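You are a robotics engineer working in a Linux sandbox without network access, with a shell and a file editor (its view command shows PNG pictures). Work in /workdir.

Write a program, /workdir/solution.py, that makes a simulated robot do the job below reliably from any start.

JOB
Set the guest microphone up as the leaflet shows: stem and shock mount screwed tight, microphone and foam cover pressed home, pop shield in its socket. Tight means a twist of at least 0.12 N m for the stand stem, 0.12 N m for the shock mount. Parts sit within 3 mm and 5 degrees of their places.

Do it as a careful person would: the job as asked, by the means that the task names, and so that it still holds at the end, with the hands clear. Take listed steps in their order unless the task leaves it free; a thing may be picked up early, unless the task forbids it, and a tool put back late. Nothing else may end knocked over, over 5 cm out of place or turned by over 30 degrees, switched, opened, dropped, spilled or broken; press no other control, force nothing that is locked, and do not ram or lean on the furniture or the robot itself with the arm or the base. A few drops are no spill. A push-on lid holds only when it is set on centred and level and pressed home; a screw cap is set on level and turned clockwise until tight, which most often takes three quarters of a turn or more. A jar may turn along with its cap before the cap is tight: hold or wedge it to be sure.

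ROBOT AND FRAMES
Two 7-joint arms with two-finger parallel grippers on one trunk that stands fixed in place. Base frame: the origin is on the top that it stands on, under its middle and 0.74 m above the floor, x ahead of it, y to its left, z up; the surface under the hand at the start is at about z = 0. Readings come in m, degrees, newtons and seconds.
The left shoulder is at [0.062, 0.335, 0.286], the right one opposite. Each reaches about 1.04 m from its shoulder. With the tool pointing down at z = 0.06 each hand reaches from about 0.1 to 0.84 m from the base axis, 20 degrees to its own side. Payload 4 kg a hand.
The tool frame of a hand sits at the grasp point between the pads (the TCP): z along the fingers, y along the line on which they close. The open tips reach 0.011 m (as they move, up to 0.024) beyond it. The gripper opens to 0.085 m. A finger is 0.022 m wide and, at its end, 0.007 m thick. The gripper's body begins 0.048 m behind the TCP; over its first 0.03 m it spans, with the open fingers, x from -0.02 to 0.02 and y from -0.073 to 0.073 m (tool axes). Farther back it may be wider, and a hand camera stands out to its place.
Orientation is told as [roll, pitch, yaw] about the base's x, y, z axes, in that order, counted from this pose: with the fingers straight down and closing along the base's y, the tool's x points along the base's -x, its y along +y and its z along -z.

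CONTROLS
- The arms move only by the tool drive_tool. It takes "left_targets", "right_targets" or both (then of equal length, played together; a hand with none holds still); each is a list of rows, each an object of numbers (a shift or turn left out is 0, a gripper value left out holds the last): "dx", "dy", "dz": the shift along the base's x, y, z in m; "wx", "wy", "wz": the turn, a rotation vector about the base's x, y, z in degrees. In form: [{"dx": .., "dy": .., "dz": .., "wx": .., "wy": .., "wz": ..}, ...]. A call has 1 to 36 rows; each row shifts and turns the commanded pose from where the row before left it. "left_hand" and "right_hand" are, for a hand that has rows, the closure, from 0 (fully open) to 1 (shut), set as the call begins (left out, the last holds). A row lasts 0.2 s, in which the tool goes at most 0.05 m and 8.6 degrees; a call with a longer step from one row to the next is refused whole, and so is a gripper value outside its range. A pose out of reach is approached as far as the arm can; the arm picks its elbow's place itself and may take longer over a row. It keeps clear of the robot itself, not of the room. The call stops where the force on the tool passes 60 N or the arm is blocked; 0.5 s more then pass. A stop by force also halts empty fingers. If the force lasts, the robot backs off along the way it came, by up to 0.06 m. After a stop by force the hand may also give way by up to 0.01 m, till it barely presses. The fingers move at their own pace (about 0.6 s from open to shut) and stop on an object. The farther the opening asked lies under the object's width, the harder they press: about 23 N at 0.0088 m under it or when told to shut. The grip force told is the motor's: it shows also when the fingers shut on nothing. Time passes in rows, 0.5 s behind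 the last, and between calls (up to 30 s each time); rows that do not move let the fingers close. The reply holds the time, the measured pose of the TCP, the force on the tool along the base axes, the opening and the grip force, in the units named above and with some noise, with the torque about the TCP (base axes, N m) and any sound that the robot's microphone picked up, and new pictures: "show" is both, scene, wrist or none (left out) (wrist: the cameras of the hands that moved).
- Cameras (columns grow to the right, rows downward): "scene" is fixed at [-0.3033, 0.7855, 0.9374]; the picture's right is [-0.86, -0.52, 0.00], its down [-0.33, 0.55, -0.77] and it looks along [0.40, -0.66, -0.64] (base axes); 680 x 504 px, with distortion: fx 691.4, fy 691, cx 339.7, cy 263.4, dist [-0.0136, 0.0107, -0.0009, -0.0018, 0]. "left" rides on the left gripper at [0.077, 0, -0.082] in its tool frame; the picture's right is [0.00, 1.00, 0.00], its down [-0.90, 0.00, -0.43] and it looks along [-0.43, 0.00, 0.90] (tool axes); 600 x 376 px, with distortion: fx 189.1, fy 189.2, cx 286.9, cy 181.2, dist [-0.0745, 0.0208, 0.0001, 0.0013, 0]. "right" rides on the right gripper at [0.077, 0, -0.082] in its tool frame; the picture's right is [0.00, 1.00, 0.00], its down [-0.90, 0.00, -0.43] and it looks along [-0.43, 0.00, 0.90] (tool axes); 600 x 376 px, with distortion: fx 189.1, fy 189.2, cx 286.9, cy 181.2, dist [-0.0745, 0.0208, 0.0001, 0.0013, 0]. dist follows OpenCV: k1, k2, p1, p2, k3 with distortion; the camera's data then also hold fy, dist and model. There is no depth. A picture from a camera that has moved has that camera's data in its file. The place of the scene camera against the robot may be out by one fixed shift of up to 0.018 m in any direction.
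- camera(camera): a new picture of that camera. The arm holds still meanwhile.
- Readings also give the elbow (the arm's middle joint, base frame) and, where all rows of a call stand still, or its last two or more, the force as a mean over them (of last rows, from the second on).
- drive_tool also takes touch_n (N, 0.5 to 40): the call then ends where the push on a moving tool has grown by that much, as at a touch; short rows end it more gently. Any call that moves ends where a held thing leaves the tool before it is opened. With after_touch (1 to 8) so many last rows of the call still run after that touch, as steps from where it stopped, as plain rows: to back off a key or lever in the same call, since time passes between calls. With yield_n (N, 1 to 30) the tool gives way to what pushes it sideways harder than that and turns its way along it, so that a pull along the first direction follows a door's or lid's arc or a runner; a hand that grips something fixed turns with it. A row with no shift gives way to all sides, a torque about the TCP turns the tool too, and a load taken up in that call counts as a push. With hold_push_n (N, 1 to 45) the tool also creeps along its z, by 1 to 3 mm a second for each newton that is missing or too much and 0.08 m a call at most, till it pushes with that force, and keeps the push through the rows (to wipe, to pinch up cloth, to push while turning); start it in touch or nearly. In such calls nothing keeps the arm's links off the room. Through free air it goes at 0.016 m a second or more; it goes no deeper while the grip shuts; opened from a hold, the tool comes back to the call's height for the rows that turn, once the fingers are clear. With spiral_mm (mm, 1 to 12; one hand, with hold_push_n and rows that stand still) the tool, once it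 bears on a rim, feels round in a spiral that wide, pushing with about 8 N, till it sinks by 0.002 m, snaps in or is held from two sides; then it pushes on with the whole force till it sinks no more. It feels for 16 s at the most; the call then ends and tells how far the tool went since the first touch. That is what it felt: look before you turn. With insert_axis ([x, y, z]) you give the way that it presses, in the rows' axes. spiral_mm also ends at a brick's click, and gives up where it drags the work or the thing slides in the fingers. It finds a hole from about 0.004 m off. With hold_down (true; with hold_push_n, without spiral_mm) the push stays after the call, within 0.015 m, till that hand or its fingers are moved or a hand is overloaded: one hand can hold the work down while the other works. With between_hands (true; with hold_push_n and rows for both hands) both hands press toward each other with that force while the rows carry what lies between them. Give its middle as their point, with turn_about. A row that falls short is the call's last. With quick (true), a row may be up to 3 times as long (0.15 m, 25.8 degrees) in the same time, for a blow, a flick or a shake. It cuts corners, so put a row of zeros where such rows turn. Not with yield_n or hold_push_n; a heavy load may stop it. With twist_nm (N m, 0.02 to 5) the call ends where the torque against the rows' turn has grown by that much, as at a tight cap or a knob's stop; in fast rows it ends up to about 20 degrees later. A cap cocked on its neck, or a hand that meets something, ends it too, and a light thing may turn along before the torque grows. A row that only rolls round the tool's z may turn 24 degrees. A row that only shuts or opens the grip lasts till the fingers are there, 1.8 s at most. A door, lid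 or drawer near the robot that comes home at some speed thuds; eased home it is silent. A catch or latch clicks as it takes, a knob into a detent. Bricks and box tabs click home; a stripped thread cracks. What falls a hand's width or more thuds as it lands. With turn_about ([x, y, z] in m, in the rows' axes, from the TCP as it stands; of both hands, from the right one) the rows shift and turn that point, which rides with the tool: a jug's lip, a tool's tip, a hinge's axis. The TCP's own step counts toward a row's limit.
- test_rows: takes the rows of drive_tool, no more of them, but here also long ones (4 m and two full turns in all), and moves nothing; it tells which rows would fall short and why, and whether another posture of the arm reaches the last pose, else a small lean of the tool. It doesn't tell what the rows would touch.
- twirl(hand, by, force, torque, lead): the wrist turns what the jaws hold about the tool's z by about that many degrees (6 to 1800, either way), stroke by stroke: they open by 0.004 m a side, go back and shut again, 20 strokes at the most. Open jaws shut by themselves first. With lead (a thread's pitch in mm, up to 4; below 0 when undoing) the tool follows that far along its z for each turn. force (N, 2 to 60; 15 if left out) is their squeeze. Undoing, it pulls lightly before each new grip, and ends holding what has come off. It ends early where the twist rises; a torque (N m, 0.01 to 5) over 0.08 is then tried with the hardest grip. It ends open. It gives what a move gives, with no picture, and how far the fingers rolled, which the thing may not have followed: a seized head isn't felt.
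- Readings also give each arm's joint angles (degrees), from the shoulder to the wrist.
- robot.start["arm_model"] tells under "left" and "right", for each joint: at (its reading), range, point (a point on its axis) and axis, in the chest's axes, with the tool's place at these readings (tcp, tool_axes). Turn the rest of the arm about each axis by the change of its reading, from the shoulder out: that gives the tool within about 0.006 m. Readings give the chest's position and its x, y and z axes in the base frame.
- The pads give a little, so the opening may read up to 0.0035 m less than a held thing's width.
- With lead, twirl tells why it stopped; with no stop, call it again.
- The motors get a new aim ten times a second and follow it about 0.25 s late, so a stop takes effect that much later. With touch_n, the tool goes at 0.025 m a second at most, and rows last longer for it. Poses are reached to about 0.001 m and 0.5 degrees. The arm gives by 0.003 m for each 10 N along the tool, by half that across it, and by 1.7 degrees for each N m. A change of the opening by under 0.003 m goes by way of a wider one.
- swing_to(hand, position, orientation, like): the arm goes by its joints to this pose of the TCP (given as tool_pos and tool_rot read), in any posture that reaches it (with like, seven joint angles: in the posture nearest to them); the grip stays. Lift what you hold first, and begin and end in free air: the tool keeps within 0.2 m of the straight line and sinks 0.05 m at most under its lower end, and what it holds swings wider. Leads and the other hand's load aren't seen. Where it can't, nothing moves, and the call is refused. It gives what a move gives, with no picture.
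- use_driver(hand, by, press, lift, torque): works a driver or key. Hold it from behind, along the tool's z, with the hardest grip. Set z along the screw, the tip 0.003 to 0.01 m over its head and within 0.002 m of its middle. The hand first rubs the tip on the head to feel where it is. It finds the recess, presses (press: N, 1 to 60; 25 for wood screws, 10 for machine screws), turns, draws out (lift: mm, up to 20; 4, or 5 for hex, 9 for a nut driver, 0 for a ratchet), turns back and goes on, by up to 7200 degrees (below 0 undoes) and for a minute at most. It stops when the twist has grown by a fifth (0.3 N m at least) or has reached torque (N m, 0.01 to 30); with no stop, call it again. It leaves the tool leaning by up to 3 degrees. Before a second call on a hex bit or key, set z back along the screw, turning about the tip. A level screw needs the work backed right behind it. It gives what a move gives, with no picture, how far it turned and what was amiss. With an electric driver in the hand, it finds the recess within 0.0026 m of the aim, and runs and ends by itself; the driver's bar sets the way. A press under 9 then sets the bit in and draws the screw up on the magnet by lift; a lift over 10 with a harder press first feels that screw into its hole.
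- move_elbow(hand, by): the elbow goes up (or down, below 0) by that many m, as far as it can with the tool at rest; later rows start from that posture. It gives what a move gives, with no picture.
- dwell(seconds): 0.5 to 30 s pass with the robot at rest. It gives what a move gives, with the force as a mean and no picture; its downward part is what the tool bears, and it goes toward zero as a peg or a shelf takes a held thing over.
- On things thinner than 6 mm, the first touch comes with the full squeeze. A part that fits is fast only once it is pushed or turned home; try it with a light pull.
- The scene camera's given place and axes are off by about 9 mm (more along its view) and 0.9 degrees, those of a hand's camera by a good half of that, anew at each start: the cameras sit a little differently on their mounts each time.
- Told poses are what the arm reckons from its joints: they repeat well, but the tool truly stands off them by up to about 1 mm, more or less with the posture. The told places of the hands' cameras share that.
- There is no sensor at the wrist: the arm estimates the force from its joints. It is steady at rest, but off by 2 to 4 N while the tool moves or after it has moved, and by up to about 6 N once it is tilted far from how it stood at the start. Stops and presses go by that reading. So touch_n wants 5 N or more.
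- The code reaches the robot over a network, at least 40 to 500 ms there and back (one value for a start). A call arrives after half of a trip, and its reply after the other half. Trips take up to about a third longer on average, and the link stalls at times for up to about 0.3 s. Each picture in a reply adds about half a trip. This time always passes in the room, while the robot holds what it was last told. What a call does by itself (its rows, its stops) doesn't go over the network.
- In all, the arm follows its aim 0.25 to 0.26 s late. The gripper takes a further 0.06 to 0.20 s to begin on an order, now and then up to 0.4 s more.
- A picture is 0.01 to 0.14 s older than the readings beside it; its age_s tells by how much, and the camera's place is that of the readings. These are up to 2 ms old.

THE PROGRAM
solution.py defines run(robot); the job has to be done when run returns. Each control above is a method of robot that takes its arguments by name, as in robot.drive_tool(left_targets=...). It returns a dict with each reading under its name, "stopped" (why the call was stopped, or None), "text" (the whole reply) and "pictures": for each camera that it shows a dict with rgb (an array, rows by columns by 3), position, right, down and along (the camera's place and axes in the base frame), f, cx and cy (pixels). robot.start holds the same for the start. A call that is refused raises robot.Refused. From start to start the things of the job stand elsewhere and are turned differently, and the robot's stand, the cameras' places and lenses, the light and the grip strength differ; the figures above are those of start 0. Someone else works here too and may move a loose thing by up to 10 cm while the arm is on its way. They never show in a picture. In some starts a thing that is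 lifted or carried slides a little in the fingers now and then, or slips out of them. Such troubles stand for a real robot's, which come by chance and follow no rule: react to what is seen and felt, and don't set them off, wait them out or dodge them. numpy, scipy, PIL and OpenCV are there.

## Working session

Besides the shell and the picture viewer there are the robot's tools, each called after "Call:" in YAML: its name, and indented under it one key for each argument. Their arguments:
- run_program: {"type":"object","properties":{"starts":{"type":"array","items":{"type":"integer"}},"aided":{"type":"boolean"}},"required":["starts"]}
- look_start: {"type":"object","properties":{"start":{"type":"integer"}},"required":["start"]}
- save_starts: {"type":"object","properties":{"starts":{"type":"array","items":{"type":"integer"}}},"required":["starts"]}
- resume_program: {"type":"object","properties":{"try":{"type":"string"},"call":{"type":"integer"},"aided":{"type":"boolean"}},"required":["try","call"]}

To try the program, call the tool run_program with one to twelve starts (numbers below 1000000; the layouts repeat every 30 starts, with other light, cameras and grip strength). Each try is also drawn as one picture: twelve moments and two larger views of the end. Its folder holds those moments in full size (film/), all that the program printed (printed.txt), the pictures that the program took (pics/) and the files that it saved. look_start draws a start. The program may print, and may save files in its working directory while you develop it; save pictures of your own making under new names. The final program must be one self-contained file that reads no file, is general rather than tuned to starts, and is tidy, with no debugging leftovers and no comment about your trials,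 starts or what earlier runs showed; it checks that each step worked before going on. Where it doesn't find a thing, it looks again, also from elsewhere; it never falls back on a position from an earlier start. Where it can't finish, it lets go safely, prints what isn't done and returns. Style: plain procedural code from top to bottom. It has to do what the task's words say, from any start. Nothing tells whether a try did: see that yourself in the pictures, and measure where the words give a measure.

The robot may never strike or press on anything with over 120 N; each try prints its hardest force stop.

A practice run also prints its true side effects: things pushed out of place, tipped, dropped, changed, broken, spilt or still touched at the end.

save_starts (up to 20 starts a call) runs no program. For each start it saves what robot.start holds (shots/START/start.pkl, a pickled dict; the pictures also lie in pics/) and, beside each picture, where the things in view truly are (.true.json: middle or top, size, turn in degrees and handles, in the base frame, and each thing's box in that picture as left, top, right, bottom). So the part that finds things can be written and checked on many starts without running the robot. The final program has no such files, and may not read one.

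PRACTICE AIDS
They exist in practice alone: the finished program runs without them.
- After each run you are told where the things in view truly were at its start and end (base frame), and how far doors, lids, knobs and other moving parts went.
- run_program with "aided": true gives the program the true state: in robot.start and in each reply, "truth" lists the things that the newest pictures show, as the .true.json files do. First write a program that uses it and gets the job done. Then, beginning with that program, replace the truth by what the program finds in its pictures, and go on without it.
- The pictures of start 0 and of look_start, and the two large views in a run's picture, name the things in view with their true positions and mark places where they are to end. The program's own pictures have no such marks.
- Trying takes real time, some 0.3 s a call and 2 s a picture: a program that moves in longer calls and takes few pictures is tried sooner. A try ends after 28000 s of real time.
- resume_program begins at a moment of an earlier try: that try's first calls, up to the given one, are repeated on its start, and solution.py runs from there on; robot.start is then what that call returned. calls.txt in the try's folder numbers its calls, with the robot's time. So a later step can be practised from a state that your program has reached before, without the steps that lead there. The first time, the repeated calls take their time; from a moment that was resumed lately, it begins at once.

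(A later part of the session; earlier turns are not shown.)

```bash
cd /workdir; wc -l src/*.py; ls runs | tail -30
```

```text
   75 src/10_head.py
  233 src/20_geometry.py
  305 src/30_motion.py
  124 src/40_cameras.py
  142 src/44_outlines.py
  274 src/46_finding.py
  148 src/50_looking.py
  280 src/60_handling.py
  300 src/70_fitting.py
 1881 total
020_start22
020_start23
020_start24
020_start26
021_start0
022_start1
022_start10
022_start11
022_start12
022_start2
022_start3
022_start4
022_start5
022_start6
022_start7
022_start8
022_start9
023_start9
024_start12
024_start13
024_start14
024_start15
024_start16
024_start17
024_start18
024_start19
024_start20
024_start21
024_start22
024_start9
```

```bash
cd /workdir; cat src/10_head.py src/20_geometry.py src/30_motion.py
```

```text
"""Sets up the guest microphone: stem, shock mount, microphone, foam cover, pop shield.

A pose of a hand is [x, y, z, yaw, lean, roll] (m, degrees). With all angles zero the
fingers point down and close along y; a positive lean lifts the hand camera's side.
"""
import contextlib
import functools
import itertools
import re
from types import SimpleNamespace

import cv2
import numpy as np
from scipy.optimize import least_squares
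from scipy.spatial.distance import cdist
from scipy.spatial.transform import Rotation

SIDE = {"left": 1, "right": -1}
OTHER = {"left": "right", "right": "left"}
UP = np.array([0.0, 0.0, 1.0])
FINGERS_DOWN = np.diag([-1.0, 1.0, -1.0])
UPPER_ARM, FOREARM, WRIST_TO_TCP = 0.4207, 0.3143, 0.3095
WIDEST = 0.085

# The parts in the leaflet's order. Heights count from a part's lower end. A part is a stack of round,
# convex sections, each a list of (height, radius); paint tells its colour between two heights. grip is
# the height at which the TCP takes it, and width what the fingers then measure. Over the table, its lower
# end first meets its place at rim, has surely found the way in at bite, and is home at seat.
PARTS = {
    "foot": SimpleNamespace(
        sections=[[(0, 0.066), (0.002, 0.0678), (0.008, 0.0675), (0.021, 0.014)],
                  [(0.021, 0.013), (0.026, 0.013)], [(0.026, 0.005), (0.038, 0.005)]],
        paint=[(0, 0.037, "dark")]),
    "stem": SimpleNamespace(
        sections=[[(0, 0.0112), (0.03, 0.0115), (0.054, 0.0115), (0.06, 0.0111)], [(0.06, 0.005), (0.072, 0.005)]],
        paint=[(0, 0.0715, "steel")], grip=0.045, width=0.0226, rim=0.038, bite=0.035, seat=0.026),
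    "mount": SimpleNamespace(
        sections=[[(0, 0.0124), (0.016, 0.0124)], [(0.016, 0.016), (0.048, 0.016)], [(0.0317, 0.0272), (0.046, 0.0272)]],
        paint=[(0, 0.048, "dark")], grip=0.038, width=0.054, rim=0.098, bite=0.095, seat=0.086),
    "mic": SimpleNamespace(
        sections=[[(0, 0.0123), (0.03, 0.0123)],
                  [(0.03, 0.012), (0.0415, 0.0183), (0.075, 0.0188), (0.1114, 0.0188), (0.115, 0.0157)]],
        paint=[(0, 0.074, "blue"), (0.074, 0.115, "steel")], grip=0.095, width=0.0373, rim=0.134, bite=0.127, seat=0.1065),
    "foam": SimpleNamespace(
        sections=[[(0, 0.0264), (0.003, 0.027), (0.04, 0.027), (0.0464, 0.0253), (0.0506, 0.021), (0.054, 0.012)]],
        paint=[(0, 0.054, "orange")], grip=0.034, width=0.054, rim=0.2215, bite=0.209, seat=0.182),
    "shield": SimpleNamespace(
        sections=[[(0, 0.005), (0.024, 0.005)], [(0.024, 0.0083), (0.064, 0.0083)], [(0.064, 0.003), (0.15, 0.003)]],
        paint=[(0.025, 0.064, "dark"), (0.151, 0.23, "dark")], grip=0.21, width=0.01, rim=0.036, bite=0.029, seat=0.012),
}
SCREWED = ("stem", "mount")
SHAFT_GRIPS = ((0.046, 0.0166), (0.085, 0.006), (0.12, 0.006))
DISC_HEIGHT, DISC_RADIUS, DISC_HALF = 0.19, 0.04, 0.005
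SOCKET_OUT, SOCKET_TOP, SOCKET_HALF, SLOT_HALF = 0.062, 0.036, (0.0104, 0.0137), (0.0035, 0.0064)
BOARD_TOP, PEG_TOP, RING_TOP, RING_OUT = 0.012, 0.023, 0.037, 0.1
LEAFLET_WIDTH, LEAFLET_DEPTH, LEAFLET_HEIGHT = 0.42, 0.193, 0.265

# Colours as ranges of log brightness, log red/green and log green/blue, each against the table top's.
COLOURS = {
    "table": [(-0.55, 0.6), (-0.05, 0.05), (-0.05, 0.065)],
    "wood": [(-1.8, 0.0), (0.13, 0.46), (0.11, 0.6)],
    "orange": [(-1.9, 0.1), (0.47, 0.9), (0.6, 1.4)],
    "blue": [(-1.9, 0.0), (-0.9, -0.13), (-0.9, -0.2)],
    "dark": [(-9.0, -0.85), (-0.3, 1.5), (-0.5, 0.08)],
    "steel": [(-1.3, 0.0), (-0.13, 0.14), (-0.26, 0.12)],
    "paper": [(-0.55, 0.7), (-0.1, 0.03), (-0.2, -0.042)],
}


class Setback(Exception):
    """A step did not work out; the caller may try it another way."""


class Slip(Exception):
    """The held part has left the fingers."""
# ---------------------------------------------------------------- geometry


def wrap(degrees):
    return (degrees + 180.0) % 360.0 - 180.0


def unit(vector):
    return vector / np.linalg.norm(vector, axis=-1, keepdims=True)


def heading(degrees):
    return np.array([np.cos(np.radians(degrees)), np.sin(np.radians(degrees)), 0.0])


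def bearing(vector):
    return float(np.degrees(np.arctan2(vector[1], vector[0])))


def gap(a, b):
    """Distance of two points as seen from above."""
    return float(np.hypot(a[0] - b[0], a[1] - b[1]))


def spin(axis, degrees):
    """Rotation matrix about the x (0), y (1) or z (2) axis."""
    c, s = np.cos(np.radians(degrees)), np.sin(np.radians(degrees))
    i, j = (axis + 1) % 3, (axis + 2) % 3
    matrix = np.eye(3)
    matrix[i, i], matrix[i, j], matrix[j, i], matrix[j, j] = c, -s, s, c
    return matrix


def tool_axes(pose):
    return spin(2, pose[3]) @ spin(0, pose[5]) @ spin(1, pose[4]) @ FINGERS_DOWN


def pose_of(position, axes):
    yaw, roll, lean = Rotation.from_matrix(axes @ FINGERS_DOWN).as_euler("ZXY", degrees=True)
    return np.array([*position, yaw, lean, roll])


def raised(pose, by):
    return np.array(pose, float) + [0, 0, by, 0, 0, 0]


def backed_off(pose, by):
    return np.array(pose, float) - [*(by * tool_axes(pose)[:, 2]), 0, 0, 0]


def slant_of(pose):
    """The angle between the fingers and straight down."""
    return float(np.degrees(np.arccos(np.clip(-tool_axes(pose)[2, 2], -1, 1))))


def chain(a, b, radius, end_radius=None):
    """Balls [x, y, z, r] along a rod from a to b."""
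    end_radius = radius if end_radius is None else end_radius
    count = int(np.linalg.norm(np.subtract(b, a)) / (0.7 * min(radius, end_radius))) + 2
    return np.linspace([*a, radius], [*b, end_radius], count)


def placed(balls, position, axes):
    return np.column_stack([balls[:, :3] @ axes.T + position, balls[:, 3]])


def lowest(balls, pose=None):
    """The height of the lowest point of balls, which ride with the tool if a pose is given."""
    balls = balls if pose is None else placed(balls, pose[:3], tool_axes(pose))
    return float((balls[:, 2] - balls[:, 3]).min())


def rooms_between(balls, others):
    """For each of the balls, the room between it and the nearest of the others."""
    return (cdist(balls[:, :3], others[:, :3]) - balls[:, 3:] - others[:, 3]).min(axis=1)


def room_between(balls, others):
    return float(rooms_between(balls, others).min())


# ---------------------------------------------------------------- the robot's body


def shoulder(hand):
    return np.array([0.06, 0.33 * SIDE[hand], 0.2858])


def posture(hand, pose):
    """Joint angles, elbow and wrist with the elbow up; None outside the joints' comfortable range."""
    axes = tool_axes(pose)
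    wrist = pose[:3] - WRIST_TO_TCP * axes[:, 2]
    reach = wrist - shoulder(hand)
    span, out = np.linalg.norm(reach), np.hypot(reach[0], reach[1])
    if not 0.255 < span < 0.722 or out < 0.09:
        return None
    pan = bearing(reach)
    bend = np.degrees(np.arccos((span**2 - UPPER_ARM**2 - FOREARM**2) / (2 * UPPER_ARM * FOREARM)))
    lift = np.degrees(np.arctan2(out, reach[2])
                      - np.arccos((span**2 + UPPER_ARM**2 - FOREARM**2) / (2 * span * UPPER_ARM)))
    rest = (spin(2, pan) @ spin(1, lift + bend)).T @ axes @ spin(2, 180)
    twist, flex = bearing(rest[:, 2]), np.degrees(np.arccos(np.clip(rest[2, 2], -1, 1)))
    roll = bearing([-rest[2, 0], rest[2, 1]])
    if abs(pan) > 160 or abs(twist) > 140 or not 12 < flex < 113 or abs(roll) > 165:
        return None
    side = SIDE[hand]
    joints = [-side * pan, lift, 0.0, bend, side * twist, flex, side * roll]
    elbow = shoulder(hand) + UPPER_ARM * (spin(2, pan) @ spin(1, lift))[:, 2]
    return SimpleNamespace(joints=joints, elbow=elbow, wrist=wrist)


def tip_reach(opening):
    """How far the finger tips stand beyond the TCP."""
    return np.sqrt(0.057**2 - (opening / 2 - 0.004) ** 2) - 0.0328


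def hand_balls(opening):
    """The fingers, gripper body, camera and wrist as balls in the tool frame."""
    half, tip = opening / 2, tip_reach(opening)
    balls = [(0.077, 0, -0.092, 0.028), (0.045, 0, -0.115, 0.025)]
    balls += [(0.062, y, -0.155, 0.024) for y in (-0.028, 0, 0.028)]
    balls += [(0, 0, -0.092, 0.04)] + [(0, 0, z, 0.047) for z in np.arange(-0.13, -0.32, -0.035)]
    for s in (-1, 1):
        balls += [(x, s * (half + 0.0035), tip - back, 0.004)
                  for x in (-0.007, 0.007) for back in (0.004, 0.012, 0.02)]
        balls += [(0, s * (half + 0.007), tip - 0.032, 0.011), (0, s * (half + 0.012), tip - 0.048, 0.015),
                  (0, s * (0.044 + 0.12 * opening), -0.052, 0.019), (0, s * 0.04, -0.075, 0.022),
                  (0, s * 0.015, -0.068, 0.02)]
    return np.array(balls)


@functools.cache
def fixed_balls():
    """The mast with its bracket, and the two arms' columns."""
    parts = [chain([0, 0, 0.02], [0, 0, 0.04], 0.052), chain([0, 0, 0.05], [0, 0, 0.1], 0.03),
             chain([-0.1, 0, 0.103], [0.055, 0, 0.103], 0.03), chain([0, 0, 0.11], [-0.17, 0, 0.8], 0.025)]
    for hand in SIDE:
        foot = shoulder(hand) * [1, 1, 0]
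        parts += [chain(foot, foot + 0.08 * UP, 0.048), chain(foot + 0.1 * UP, foot + 0.16 * UP, 0.048),
                  chain(foot + 0.2 * UP, shoulder(hand), 0.055, 0.068)]
    return np.vstack(parts)


def arm_at(hand, pose, opening, elbow=None):
    """An arm, hand included, at a pose; with the elbow up unless its place is given."""
    elbow = posture(hand, pose).elbow if elbow is None else np.array(elbow)
    return np.vstack([chain(shoulder(hand), elbow, 0.062), chain(elbow, backed_off(pose, WRIST_TO_TCP)[:3], 0.056),
                      placed(hand_balls(opening), pose[:3], tool_axes(pose))])


def arm_balls(job, hand):
    """An arm as it stands now."""
    return arm_at(hand, where(job, hand), opening_of(job, hand), job.now[hand + "_elbow"])


# ---------------------------------------------------------------- the things on the table


def thing_at(base, yaw=0.0, tilt=0.0, roll=0.0):
    """A thing with its lower end at base; its z axis is tilted toward the yaw's heading."""
    return SimpleNamespace(base=np.array(base, float), axes=spin(2, yaw) @ spin(1, tilt) @ spin(2, roll))


def stands(thing):
    return thing.axes[2, 2] > 0.98


def length_of(name):
    return DISC_HEIGHT + DISC_RADIUS if name == "shield" else max(section[-1][0] for section in PARTS[name].sections)


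def radius_at(name, z):
    return max(np.interp(z, *np.transpose(section), left=0, right=0) for section in PARTS[name].sections)


def middle_of(name, thing):
    return thing.base + thing.axes[:, 2] * length_of(name) / 2


def ring(count):
    angles = np.linspace(0, 2 * np.pi, count, endpoint=False)
    return np.column_stack([np.cos(angles), np.sin(angles), 0 * angles])


@functools.cache
def part_balls(name):
    """A part as balls in its own frame."""
    top = np.vstack(PARTS[name].sections)[:, 0].max()
    balls = []
    for z in np.linspace(0.005, top - 0.005, int(top / 0.011) + 1):
        radius = radius_at(name, z)
        size = min(radius, 0.0115 if radius < 0.012 else 0.007)
        balls += [(*point, size) for point in ring(int((radius - size) * 550) + 1) * (radius - size) + z * UP]
    if name == "foot":
        balls += [(SOCKET_OUT, y, z, 0.011) for y in (-0.008, 0.008) for z in (0.012, 0.026)]
    if name == "shield":
        balls += [(0, r * y, DISC_HEIGHT + r * z, 0.0055) for r in (0.017, 0.035) for y, z, _ in ring(int(r * 700))]
    return np.array(balls)


def balls_of(name, thing):
    return placed(part_balls(name), thing.base, thing.axes)


def leaflet_points(leaflet, across, up):
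    """Points of the leaflet's face; across runs from -1 to 1, up from 0 to 1."""
    local = np.stack([up * LEAFLET_DEPTH, across * LEAFLET_WIDTH / 2, up * LEAFLET_HEIGHT], axis=-1)
    return local @ leaflet.axes.T + leaflet.base


def held_thing(job):
    """The held part in the base frame."""
    pose = where(job, job.held.hand)
    return SimpleNamespace(base=pose[:3] + tool_axes(pose) @ job.held.base, axes=tool_axes(pose) @ job.held.axes)


def robot_balls(job, hand):
    """The rest of the robot, as a hand meets it: the other arm is parked, unless it is waiting with a part."""
    other = OTHER[hand]
    arm = arm_balls(job, other) if job.waiting == other else arm_at(other, park_poses(other)[-1], 0)
    return np.vstack([fixed_balls(), arm + [0, 0, 0, 0.01], *job.berths[hand]])


def obstacle_balls(job, hand, leave_out=()):
    """All that a hand has to keep off."""
    parts = [robot_balls(job, hand), job.boards, job.wall]
    if job.held and job.held.hand == OTHER[hand] == job.waiting:
        parts.append(balls_of(job.held.name, held_thing(job)))
    parts += [balls_of(name, thing) for name, thing in job.things.items() if name not in leave_out]
    if job.leaflet:
        face = leaflet_points(job.leaflet, *np.meshgrid(np.linspace(-1, 1, 18), np.linspace(0, 1, 14))).reshape(-1, 3)
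        parts.append(np.column_stack([face, np.full(len(face), 0.018)]))
    return np.vstack(parts)
# ---------------------------------------------------------------- moving

CRUISE = 0.085


def where(job, hand):
    """The pose that the arm reads; job.aim holds the one it was last told."""
    axes = Rotation.from_euler("xyz", job.now[hand + "_tool_rot"], degrees=True).as_matrix()
    return pose_of(job.now[hand + "_tool_pos"], axes @ FINGERS_DOWN)


def opening_of(job, hand):
    return job.now[hand + "_opening"]


def closure_for(opening):
    return float(np.clip(1 - opening / WIDEST, 0, 1))


def command(job, control, **arguments):
    """Calls a control of the robot and keeps its readings."""
    try:
        reply = getattr(job.robot, control)(**arguments)
    except job.robot.Refused as refusal:
        raise Setback(f"{control} was refused: {refusal}") from refusal
    if "left_tool_pos" in reply:
        job.now = reply
        job.heard += str(reply.get("heard", ""))
    if control in ("twirl", "swing_to"):
        job.aim[arguments["hand"]] = where(job, arguments["hand"])
    return reply


def rows_along(poses):
    rows = []
    for a, b in zip(poses, poses[1:]):
        turn = Rotation.from_matrix(tool_axes(b) @ tool_axes(a).T).as_rotvec(degrees=True)
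        rows.append(dict(zip(("dx", "dy", "dz", "wx", "wy", "wz"), map(float, [*(b - a)[:3], *turn]))))
    return rows


def fell_short(reply):
    return any("out of reach" in key for key in reply)


def drive(job, hand, poses, **options):
    """Drives one hand through the poses (the first is where it is), up to the first stop."""
    rows = rows_along(poses)
    for first in range(0, len(rows), 36):
        reply = command(job, "drive_tool", **{hand + "_targets": rows[first:first + 36]}, **options)
        if reply["stopped"] or fell_short(reply):
            poses = [where(job, hand)]
            break
    job.aim[hand] = np.array(poses[-1], float)
    if job.held and opening_of(job, job.held.hand) < max(job.held.width - 0.005, 0.002):
        raise Slip(f"the {job.held.name} slipped out of the fingers")
    return reply


def hold(job, hand, rows=1, **options):
    return drive(job, hand, [job.aim[hand]] * (rows + 1), **options)


def set_fingers(job, hand, opening):
    hold(job, hand, 2, **{hand + "_hand": closure_for(opening)})
    return opening_of(job, hand)


def straight(start, goal, step=0.03):
    """Poses on the straight way, at most a row apart."""
    change = np.array(goal, float) - start
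    change[3] = wrap(change[3])
    count = int(max(np.linalg.norm(change[:3]) / step, np.linalg.norm(change[3:]) / 6)) + 1
    return list(np.linspace(start, start + change, count + 1))


def follow(job, hand, poses):
    reply = drive(job, hand, poses)
    if reply["stopped"] or fell_short(reply):
        raise Setback(f"the {hand} arm did not get through: {reply['stopped'] or 'out of reach'}")


def move(job, hand, goal, step=0.03):
    follow(job, hand, straight(job.aim[hand], goal, step))


def settle(job, hand, goal):
    """Goes to the goal, and once more if the reading is still well off it."""
    move(job, hand, goal, 0.015)
    error = where(job, hand) - goal
    if np.linalg.norm(error[:3]) > 0.0008 or np.abs(wrap(error[3:])).max() > 0.6:
        job.aim[hand] = where(job, hand)
        move(job, hand, goal)


def raise_elbow(job, hand):
    """Brings the elbow back on top, which is the posture that all plans assume."""
    planned = posture(hand, where(job, hand))
    if planned and np.linalg.norm(planned.elbow - job.now[hand + "_elbow"]) > 0.06:
        command(job, "move_elbow", hand=hand, by=0.4)


def in_reach(job, hand, poses):
    """Asks the robot whether the arm can follow these poses from where it stands.

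    Where the robot keeps a wider berth round itself than the plan did, later plans do so too.
    """
    poses = [poses[k] for k in np.unique(np.linspace(0, len(poses) - 1, 37).round().astype(int))]
    verdict = command(job, "test_rows", **{hand + "_targets": rows_along(poses)})["text"]
    too_close = re.search(r"row (\d+): the arm would meet", verdict)
    balls = leading_balls(hand, poses[int(too_close[1])], hand_balls(opening_of(job, hand))) if too_close else None
    if balls is not None:
        robot = robot_balls(job, hand)
        rooms = rooms_between(robot, balls)
        if 0 < rooms.min() < 0.02:
            job.berths[hand].append(robot[rooms.argmin()] + [0, 0, 0, rooms.min() + 0.005])
    return "fall short" not in verdict


def leading_balls(hand, pose, body):
    """The hand (balls in the tool frame) and the forearm at a pose; None if that is out of reach."""
    arm = posture(hand, pose)
    if arm is None:
        return None
    return np.vstack([placed(body, pose[:3], tool_axes(pose)), np.linspace([*arm.elbow, 0.06], [*arm.wrist, 0.056], 6)])


def room_at(hand, pose, body, obstacles):
    """Least room round the hand and the forearm; -1 if out of reach."""
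    balls = leading_balls(hand, pose, body)
    if balls is None:
        return -1.0
    low, high = balls[:, :3].min(axis=0) - 0.12, balls[:, :3].max(axis=0) + 0.12
    near = ((obstacles[:, :3] + obstacles[:, 3:] > low) & (obstacles[:, :3] - obstacles[:, 3:] < high)).all(axis=1)
    return min(room_between(balls, obstacles[near]), 0.06) if near.any() else 0.06


def station_of(hand, pose):
    """A pose as the arm sees it: the wrist's bearing, distance and height from the shoulder, and the hand's angles."""
    wrist, arm = backed_off(pose, WRIST_TO_TCP)[:3] - shoulder(hand), posture(hand, pose)
    wound = 180 - SIDE[hand] * arm.joints[6] if arm else 180
    yaw = wound + wrap(pose[3] - bearing(wrist) - wound)
    return np.array([bearing(wrist), np.hypot(wrist[0], wrist[1]), wrist[2], yaw, *pose[4:]])


def pose_at(hand, station):
    """The pose at a station, which is first drawn into the arm's range."""
    pan, out, z, yaw, lean, roll = station
    out = np.clip(out, np.sqrt(max(0.2551**2 - z**2, 0.0901**2)), np.sqrt(max(0.7219**2 - z**2, 0.01)))
    return backed_off([*(shoulder(hand) + out * heading(pan) + z * UP), wrap(pan + yaw), lean, roll], -WRIST_TO_TCP)


def poses_between(hand, a, b):
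    """Poses from one station to another, the first left out."""
    count = int(np.linalg.norm((b - a) * [0.0175 * max(a[1], b[1]), 1, 1, 0.004, 0.005, 0.005]) / 0.03) + 1
    return [pose_at(hand, station) for station in np.linspace(a, b, count + 1)[1:]]


def routes(hand, start, goal, body, obstacles):
    """Free routes to the goal, as poses: the roomy, plain and low ones first."""
    if room_at(hand, goal, body, obstacles) < -0.002:
        return
    a, b = station_of(hand, start), station_of(hand, goal)
    ends = [(pose, room_at(hand, pose, body, obstacles) if posture(hand, pose) else 0, lowest(body, pose))
            for pose in (start, goal)]
    least = min(a[2], b[2])
    if gap(start, goal) > 0.12 or np.abs(wrap(goal - start)[3:]).max() > 30:
        least = max(station[2] + CRUISE - low for station, (_, _, low) in zip((a, b), ends))
    for margin, tries in ((0.035, 100), (0.015, 500), (0.005, 500)):
        free = functools.partial(way_is_free, hand, body, obstacles, ends, margin)
        plain = ([a] + [raised(end, z - end[2]) for end in (a, b) if z > end[2] + 0.002] + [b]
                 for z in np.arange(least, least + 0.4, 0.05))
        for stations in itertools.chain(filter(free, plain), detours(a, b, free, tries)):
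            poses = [start] + [pose for pair in zip(stations, stations[1:]) for pose in poses_between(hand, *pair)]
            yield [start] + [step for pair in zip(poses, poses[1:]) for step in straight(*pair, 0.04)[1:]]


def way_is_free(hand, body, obstacles, ends, margin, stations):
    """Whether the way through the stations keeps a margin; near its ends a route may be as tight and low as they are."""
    poses = [pose for pair in zip(stations, stations[1:]) for pose in poses_between(hand, *pair)]
    for pose in poses[3::7] + poses:
        needed, floor = margin, CRUISE - 0.03
        for end, room, low in ends:
            away = gap(pose, end) + 0.001 * np.abs(wrap(pose - end)[3:]).sum()
            needed, floor = min(needed, room - 0.003 + 0.25 * away), min(floor, low - 0.003 + 0.25 * away)
        if lowest(body, pose) < floor or room_at(hand, pose, body, obstacles) < needed:
            return False
    return True


def detours(a, b, free, tries):
    """Stations from a to b, found by growing a tree of free steps from each end until the two can be joined."""
    scale = np.array([0.009, 1, 1, 0.002, 0.006, 0.008])
    random = np.random.default_rng(0)
    trees = [[[a]], [[b]]]
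    for attempt in range(tries):
        own, other = trees[attempt % 2], trees[1 - attempt % 2]
        aim = own[random.integers(len(own))][-1] + (random.normal(0, 0.08, 6) + [0, 0, 0.02, 0, 0, 0]) / scale
        path = min(own, key=lambda path: np.linalg.norm((path[-1] - aim) * scale))
        step = path[-1] + random.uniform(0.2, 0.8) * (aim - path[-1])
        if free([path[-1], step]):
            own.append(path + [step])
            onward = min(other, key=lambda path: np.linalg.norm((path[-1] - step) * scale))
            if free([step, onward[-1]]):
                stations = (own[-1] + onward[::-1])[::-1 if attempt % 2 else 1]
                kept = [0]
                while kept[-1] < len(stations) - 1:
                    kept.append(next((k for k in range(len(stations) - 1, kept[-1] + 1, -1)
                                      if free([stations[kept[-1]], stations[k]])), kept[-1] + 1))
                yield [stations[k] for k in kept]
                return


def body_of(job, hand):
    balls = hand_balls(WIDEST if hand in job.parked else opening_of(job, hand))
    held = job.held
    return np.vstack([balls, balls_of(held.name, held)]) if held and held.hand == hand else balls


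def travel(job, hand, goal, reset=True):
    """Takes the hand, and what it holds, to the goal by a free route."""
    employ(job, hand)
    if reset and abs(job.now[hand + "_joint angles"][2]) > 70:
        reset_posture(job, hand)
    free_routes = routes(hand, job.aim[hand], np.array(goal, float), body_of(job, hand), obstacle_balls(job, hand))
    poses = None
    for poses in itertools.islice(free_routes, 3):
        if in_reach(job, hand, poses):
            follow(job, hand, poses)
            raise_elbow(job, hand)
            return
    if poses is None or not reset:
        raise Setback(f"no free way for the {hand} hand")
    reset_posture(job, hand)
    travel(job, hand, goal, reset=False)


def swing(job, hand, pose):
    """Goes by the joints to the pose, in the elbow-up posture; for free air only."""
    angles = Rotation.from_matrix(tool_axes(pose) @ FINGERS_DOWN).as_euler("xyz", degrees=True)
    reply = command(job, "swing_to", hand=hand, position=pose[:3].tolist(), orientation=angles.tolist(),
                    like=[float(angle) for angle in posture(hand, pose).joints])
    if reply["stopped"]:
        raise Setback(f"the {hand} arm was stopped: {reply['stopped']}")


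def reset_posture(job, hand):
    """Rises to where there is room and untwists an arm whose elbow has wandered."""
    body, obstacles = body_of(job, hand), obstacle_balls(job, hand)
    here = station_of(hand, job.aim[hand])
    here[2] = max(here[2], 0.36 + 0.4 * max(body[:, 2].max() - 0.03, 0))
    home = np.array([here[0], 0.25, here[2], here[3], 0, 0])
    for pose in poses_between(hand, here, home):
        if room_at(hand, pose, body, obstacles) > 0.055:
            travel(job, hand, pose, reset=False)
            swing(job, hand, pose)
            return
    raise Setback(f"the {hand} hand cannot rise")


def park_poses(hand):
    """The stations of an arm that turns out of the other's way, close round its own column."""
    poses = []
    for angle, out in ((-25, 0.13), (130, 0.13), (135, 0.28)):
        spot = shoulder(hand) + out * heading(SIDE[hand] * angle)
        poses.append(np.array([spot[0], spot[1], 0.42, SIDE[hand] * (angle + 90), 0, 0]))
    return poses


def park(job, hand):
    if hand not in job.parked:
        job.busy = hand
        travel(job, hand, park_poses(hand)[0])
        set_fingers(job, hand, 0)
        for station in park_poses(hand):
            swing(job, hand, station)
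        job.parked.add(hand)
        job.busy, job.waiting = job.waiting, None


def employ(job, hand):
    """Makes this hand the one at work: the other is parked, this one comes round."""
    if job.busy == hand:
        return
    if job.waiting != OTHER[hand]:
        park(job, OTHER[hand])
    if hand in job.parked:
        for station in park_poses(hand)[1::-1]:
            swing(job, hand, station)
        set_fingers(job, hand, WIDEST)
        job.parked.remove(hand)
    job.busy = hand


def unfold(job):
    """Brings both arms from wherever they start to the elbow-up posture over the table."""
    for hand in SIDE:
        pose = job.aim[hand]
        inward = 0.04 * unit((shoulder(hand) - pose[:3]) * [1, 1, 0])
        drive(job, hand, straight(pose, raised(pose, max(0.34 - pose[2], 0.01)) + [*inward, 0, 0, 0]))
    ready = {hand: np.array([0.28, 0.17 * side, 0.4, 0, 0, 0]) for hand, side in SIDE.items()}
    for hand in sorted(SIDE, key=lambda hand: SIDE[hand] * job.aim[hand][1]):
        drive(job, hand, straight(job.aim[hand], ready[hand]))
    for hand in SIDE:
        swing(job, hand, ready[hand])
```

```bash
cd /workdir; cat src/40_cameras.py src/44_outlines.py
```

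```text
# ---------------------------------------------------------------- cameras

CAMERA_PLACE = np.array([0.077, 0, -0.082])
OPPONENT_COLOURS = np.array([[0.33, 0.34, 0.33], [1.5, -1.5, 0.0], [1.0, 1.0, -2.0]], np.float32)
LOG_COLOURS = np.array([[0.33, 0.34, 0.33], [1.0, -1.0, 0.0], [0.0, 1.0, -1.0]], np.float32)


def take_view(job, hand):
    """A picture of the hand's camera, taken at rest, with the robot as it stood."""
    picture = hold(job, hand, show="wrist")["pictures"][hand]
    lens = SimpleNamespace(focal=np.array([picture["f"], picture["fy"]]), middle=np.array([picture["cx"], picture["cy"]]),
                           dist=np.array(picture["dist"], float))
    view = SimpleNamespace(hand=hand, rgb=np.asarray(picture["rgb"], np.uint8), lens=lens, tool=where(job, hand),
                           told_place=np.array(picture["position"], float),
                           told_axes=np.column_stack([picture["right"], picture["down"], picture["along"]]),
                           robot=np.vstack([fixed_balls(), arm_balls(job, "left"), arm_balls(job, "right")]))
    return develop(job, view)


def develop(job, view):
    """Adds what the searches need: the corrected camera, the colours, and where the robot is not in the way."""
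    aim_camera(view, job.corrections.get(view.hand, np.zeros(6)))
    blurred = cv2.GaussianBlur(view.rgb.astype(np.float32), (0, 0), 0.7)
    view.smooth = blurred @ OPPONENT_COLOURS.T
    height, width = blurred.shape[:2]
    coarse = np.stack(np.meshgrid(np.arange(1.5, width, 4), np.arange(1.5, height, 4)), axis=-1)
    flat = cv2.undistortPoints(((coarse - view.lens.middle) / view.lens.focal).reshape(-1, 1, 2), np.eye(3), view.lens.dist)
    rays = np.column_stack([flat[:, 0], np.ones(len(flat))]) @ view.axes.T
    blocked = hidden(view.place, view.place + 2 * rays, view.robot + [0, 0, 0, 0.003]).reshape(coarse.shape[:2])
    view.clear = cv2.resize(1 - blocked.astype(np.float32), (width, height))
    shade = np.log(blurred + 3) @ LOG_COLOURS.T
    if view.hand not in job.table_shades:
        pixels = project(view, floor_grid((0.05, 0.4), (-0.3, 0.3), 0.015)).reshape(-1, 2)
        shades = sample(shade, pixels[sample(view.clear, pixels) > 0.9])
        alike = cdist(*[shades / [0.2, 0.025, 0.025]] * 2) < 1
        job.table_shades[view.hand] = np.median(shades[alike[alike.sum(axis=1).argmax()]], axis=0)
    view.shade = shade - job.table_shades[view.hand]
    return view


def likeness(shades, colour):
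    """From 0 to 1, how well shades agree with a named colour."""
    low, high = np.array(COLOURS[colour], np.float32).T
    return np.clip(0.5 + np.minimum(shades - low, high - shades) / np.float32([0.3, 0.04, 0.05]), 0, 1).min(axis=-1)


def floor_grid(xs, ys, step):
    x, y = np.meshgrid(np.arange(*xs, step), np.arange(*ys, step))
    return np.stack([x, y, 0 * x], axis=-1)


def hidden(eye, points, balls):
    """Which points have a ball between them and the eye; the balls round the eye itself don't count."""
    balls = balls[np.linalg.norm(balls[:, :3] - eye, axis=1) > balls[:, 3] + 0.005]
    sight, centres = points - eye, balls[:, :3] - eye
    ahead = unit(sight) @ centres.T
    along = np.clip(ahead, 0, np.linalg.norm(sight, axis=1, keepdims=True))
    return ((centres**2).sum(axis=1) - 2 * along * ahead + along**2 < balls[:, 3] ** 2).any(axis=1)


def viewpoints(job, hand, name, earlier=(), above=0.05):
    """Poses for a close look at a thing, best first; turned away from the earlier ones if any are given."""
    thing = job.things[name]
    point, top = middle_of(name, thing), balls_of(name, thing)[:, 2].max()
    body, obstacles = body_of(job, hand), obstacle_balls(job, hand)
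    screens = obstacle_balls(job, hand, leave_out=[name] + job.on_stand * (name == "foot"))
    screens = screens[screens[:, 2] > 0.045]
    options = []
    for yaw, rise, back in itertools.product(range(0, 360, 30), np.arange(above, 0.36, 0.045), (-0.02, 0.025, 0.05, 0.077, 0.12)):
        spot = point + (CAMERA_PLACE[0] - back) * heading(yaw)
        cost = rise + 0.5 * abs(back - 0.025) + 0.0001 * abs(wrap(yaw - job.aim[hand][3]))
        cost += sum(0.12 * max(1 - abs(wrap(yaw - other[3])) / 100, 0) for other in earlier)
        options.append((cost, np.array([spot[0], spot[1], top + rise, yaw, 0, 0])))
    for _, pose in sorted(options, key=lambda option: option[0]):
        eye = pose[:3] + tool_axes(pose) @ CAMERA_PLACE
        if (lowest(body, pose) > 0.04 and room_at(hand, pose, body, obstacles) > 0.025
                and not hidden(eye, point + 0.012 * ring(4), screens).any()):
            yield pose


def first_that_works(action, options, tries=4):
    """Does the action with one option after the other until it meets no setback."""
    setback = Setback("no way to do it within reach")
    for option in itertools.islice(options, tries):
        try:
            return action(option)
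        except Setback as latest:
            setback = latest
    raise setback


def look_from(job, hand, poses):
    def look(pose):
        travel(job, hand, pose)
        return take_view(job, hand)
    return first_that_works(look, poses)


def aim_camera(view, correction):
    """Sets the view's place and axes: those told, corrected by a shift and a turn in the camera's own frame."""
    view.place = view.told_place + view.told_axes @ correction[:3]
    view.axes = view.told_axes @ Rotation.from_rotvec(correction[3:]).as_matrix()
    return view


def project(view, points):
    """Pixels of points; those behind the camera or far outside its field come out far off the picture."""
    local = (points - view.place) @ view.axes
    depth = np.maximum(local[..., 2], 1e-4)
    x, y = local[..., 0] / depth, local[..., 1] / depth
    k1, k2, p1, p2, k3 = view.lens.dist
    square = np.minimum(x * x + y * y, 6.0)
    scale = 1 + square * (k1 + square * (k2 + square * k3))
    bent = np.stack([x * scale + 2 * p1 * x * y + p2 * (square + 2 * x * x),
                     y * scale + 2 * p2 * x * y + p1 * (square + 2 * y * y)], axis=-1)
    return np.where(square[..., None] < 6, bent * view.lens.focal + view.lens.middle, -1000.0)


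def sample(image, pixels, outside=0.0):
    """The image's values at pixels of any array shape, interpolated."""
    flat = pixels.reshape(-1, 2).astype(np.float32)
    padded = np.resize(flat, (len(flat) // 1000 + 1, 1000, 2))
    values = cv2.remap(image, padded, None, cv2.INTER_LINEAR, borderValue=(outside,) * 4)
    return values.reshape(-1, *image.shape[2:])[:len(flat)].reshape(*pixels.shape[:-1], *image.shape[2:])
# ---------------------------------------------------------------- fitting outlines


@functools.cache
def pieces_of(name):
    """Convex point sets in the part's frame, each with whether it is a flat mark that shows from above."""
    pieces = [(np.vstack([ring(72) * radius + z * UP for z, radius in section]), False)
              for section in PARTS[name].sections]
    if name in ("foot", "stem"):
        pieces.append((ring(48) * 0.005 + length_of(name) * UP, True))
    if name == "stem":
        pieces.append((ring(72) * 0.011 + 0.06 * UP, True))
    if name == "foot":
        corners = np.array([[1, 1], [1, -1], [-1, -1], [-1, 1]])
        for half, levels, marked in ((SOCKET_HALF, (0.002, SOCKET_TOP), False), (SLOT_HALF, (SOCKET_TOP,), True)):
            pieces.append((np.array([[SOCKET_OUT + x, y, z] for x, y in corners * half for z in levels]), marked))
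    if name == "shield":
        rim = ring(72)[:, [2, 0, 1]] * DISC_RADIUS + DISC_HEIGHT * UP
        pieces.append((np.vstack([rim + [x, 0, 0] for x in (-DISC_HALF, DISC_HALF)]), False))
    return pieces


def outline(view, name, thing, most=200):
    """Points along the part's outline in a view (in the part's frame), and the outward normals in the picture."""
    def flatten(points):
        local = (points @ thing.axes.T + thing.base - view.place) @ view.axes
        return local[:, :2] / np.maximum(local[:, 2:], 0.01) * view.lens.focal

    loops = []
    from_above = unit(view.place - thing.base - length_of(name) * thing.axes[:, 2]) @ thing.axes[:, 2] > 0.3
    for points, marked in pieces_of(name):
        if marked and not from_above:
            continue
        order = cv2.convexHull(flatten(points).astype(np.float32), clockwise=False, returnPoints=False)[:, 0]
        loops.append((points[np.append(order, order[0])], marked))
    spacing = max(2.0, max(cv2.arcLength(flatten(loop).astype(np.float32), False) for loop, _ in loops) / most)
    kept, ahead = [], []
    for loop, marked in loops:
        lengths = np.append(0, np.cumsum(np.linalg.norm(np.diff(flatten(loop), axis=0), axis=1)))
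        stations = np.linspace(0, lengths[-1], int(lengths[-1] / spacing) + 2, endpoint=False) + 0.5
        points, beyond = (np.column_stack([np.interp(stations + step, lengths, loop[:, i], period=lengths[-1])
                                           for i in range(3)]) for step in (0, 0.2))
        shows = np.ones(len(points), bool)
        for other, _ in loops:
            if other is not loop and not marked:
                corners = flatten(other)
                inward = unit(np.diff(corners, axis=0)) @ [[0, 1], [-1, 0]]
                shows &= (flatten(points) @ inward.T - (corners[:-1] * inward).sum(axis=1)).min(axis=1) < -1.0
        kept.append(points[shows])
        ahead.append(beyond[shows])
    points, beyond = np.vstack(kept), np.vstack(ahead)
    step = pixels_of(view, thing, beyond) - pixels_of(view, thing, points)
    return points, step @ [[0, -1], [1, 0]] / (np.linalg.norm(step, axis=1, keepdims=True) + 1e-9)


def pixels_of(view, thing, points):
    return project(view, points @ thing.axes.T + thing.base)


def find_edges(view, name, thing, reach, screens):
    """For the visible outline points, the nearest clear edge across the outline within reach pixels."""
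    points, normals = outline(view, name, thing)
    pixels = pixels_of(view, thing, points)
    seen = ((pixels > 4) & (pixels < np.array(view.rgb.shape[1::-1]) - 5)).all(axis=1)
    seen &= ~hidden(view.place, points @ thing.axes.T + thing.base, screens)
    points, normals, pixels = points[seen], normals[seen], pixels[seen]
    offsets = np.arange(-reach - 1.5, reach + 1.6, 0.5)
    across = pixels[:, None] + offsets[:, None] * normals[:, None]
    along = normals[:, None, ::-1] * [1, -1]
    colours = np.mean([sample(view.smooth, across + shift * along) for shift in (-1.2, 0, 1.2)], axis=0)
    slope = np.linalg.norm(colours[:, 4:] - colours[:, :-4], axis=2)
    offsets = offsets[2:-2]
    peaks = (slope[:, 1:-1] >= slope[:, :-2]) & (slope[:, 1:-1] > slope[:, 2:])
    merit = peaks * np.sqrt(slope[:, 1:-1]) * np.exp(-0.5 * (offsets[1:-1] / reach) ** 2)
    rows, best = np.arange(len(points)), merit.argmax(axis=1) + 1
    before, peak, after = (slope[rows, best + k] for k in (-1, 0, 1))
    offset = offsets[best] + np.clip(0.25 * (before - after) / np.minimum(before - 2 * peak + after, -1e-6), -0.25, 0.25)
    weight = np.clip((peak - 4) / 14, 0, 1) * (merit.max(axis=1) > 0)
    return SimpleNamespace(points=points, normals=normals, targets=pixels + offset[:, None] * normals, weight=weight,
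                           share=seen.mean())


def misfit(view, thing, edges):
    return ((pixels_of(view, thing, edges.points) - edges.targets) * edges.normals).sum(axis=1)


def nudged(name, thing, change, frame):
    """The thing shifted, and turned about its middle, by a change given in the frame's axes."""
    turn = Rotation.from_rotvec(frame @ change[3:]).as_matrix()
    middle = middle_of(name, thing)
    return SimpleNamespace(base=middle + turn @ (thing.base - middle) + frame @ change[:3], axes=turn @ thing.axes)


def robust_solution(residuals, start):
    return least_squares(residuals, start, loss="cauchy", diff_step=None, max_nfev=12).x


def fit_outline(views, name, thing, freedom, screens, frame=np.eye(3), reaches=(6, 3, 1.5)):
    """Moves a thing until its outline lies on the edges in the views; gives it and the share that does.

    freedom tells how far it may be expected to shift (m) and turn (degrees) along the frame's axes.
    """
    freedom = np.array([*freedom[:3], *np.radians(freedom[3:])])
    change, fitted = np.zeros(6), thing
    for reach in reaches:
        found = [(view, find_edges(view, name, fitted, reach, np.vstack([view.robot, screens]))) for view in views]

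        def residuals(values):
            trial = nudged(name, thing, values * freedom, frame)
            return np.concatenate([values] + [edges.weight * misfit(view, trial, edges) / (0.25 * reach + 0.2)
                                              for view, edges in found])

        change = robust_solution(residuals, change)
        fitted = nudged(name, thing, change * freedom, frame)
    fitted.match = [float(((np.abs(misfit(view, fitted, edges)) < 1) * (edges.weight > 0.2)).sum()
                          / max(len(edges.weight), 12)) for view, edges in found]
    return fitted


def fit_camera(groups, screens, slack=0.02):
    """The correction of one hand camera that makes the foot's outline agree in all views.

    Each group is a place of the foot with the views taken while it stood there.
    """
    camera_freedom = np.array([0.004] * 3 + [np.radians(0.5)] * 3)
    foot_freedom = np.array([slack, slack, 0, 0, 0, 0.1])

    def unpack(values):
        feet = [nudged("foot", foot, values[6 * k + 6:6 * k + 12] * foot_freedom, np.eye(3)) for k, (foot, _) in enumerate(groups)]
        return [(aim_camera(view, values[:6] * camera_freedom), foot) for foot, (_, views) in zip(feet, groups) for view in views]

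    values = np.zeros(6 + 6 * len(groups))
    for reach in (12, 6, 3, 1.5, 1.5):
        found = [find_edges(view, "foot", foot, reach, np.vstack([view.robot, screens])) for view, foot in unpack(values)]

        def residuals(trial):
            return np.concatenate([trial] + [edges.weight * misfit(view, foot, edges) / (0.25 * reach + 0.2)
                                             for (view, foot), edges in zip(unpack(trial), found)])

        values = robust_solution(residuals, values)
    errors = np.concatenate([misfit(view, foot, edges)[edges.weight > 0.2] for (view, foot), edges in zip(unpack(values), found)])
    return values[:6] * camera_freedom, float(np.mean(np.abs(errors) < 0.7))
```

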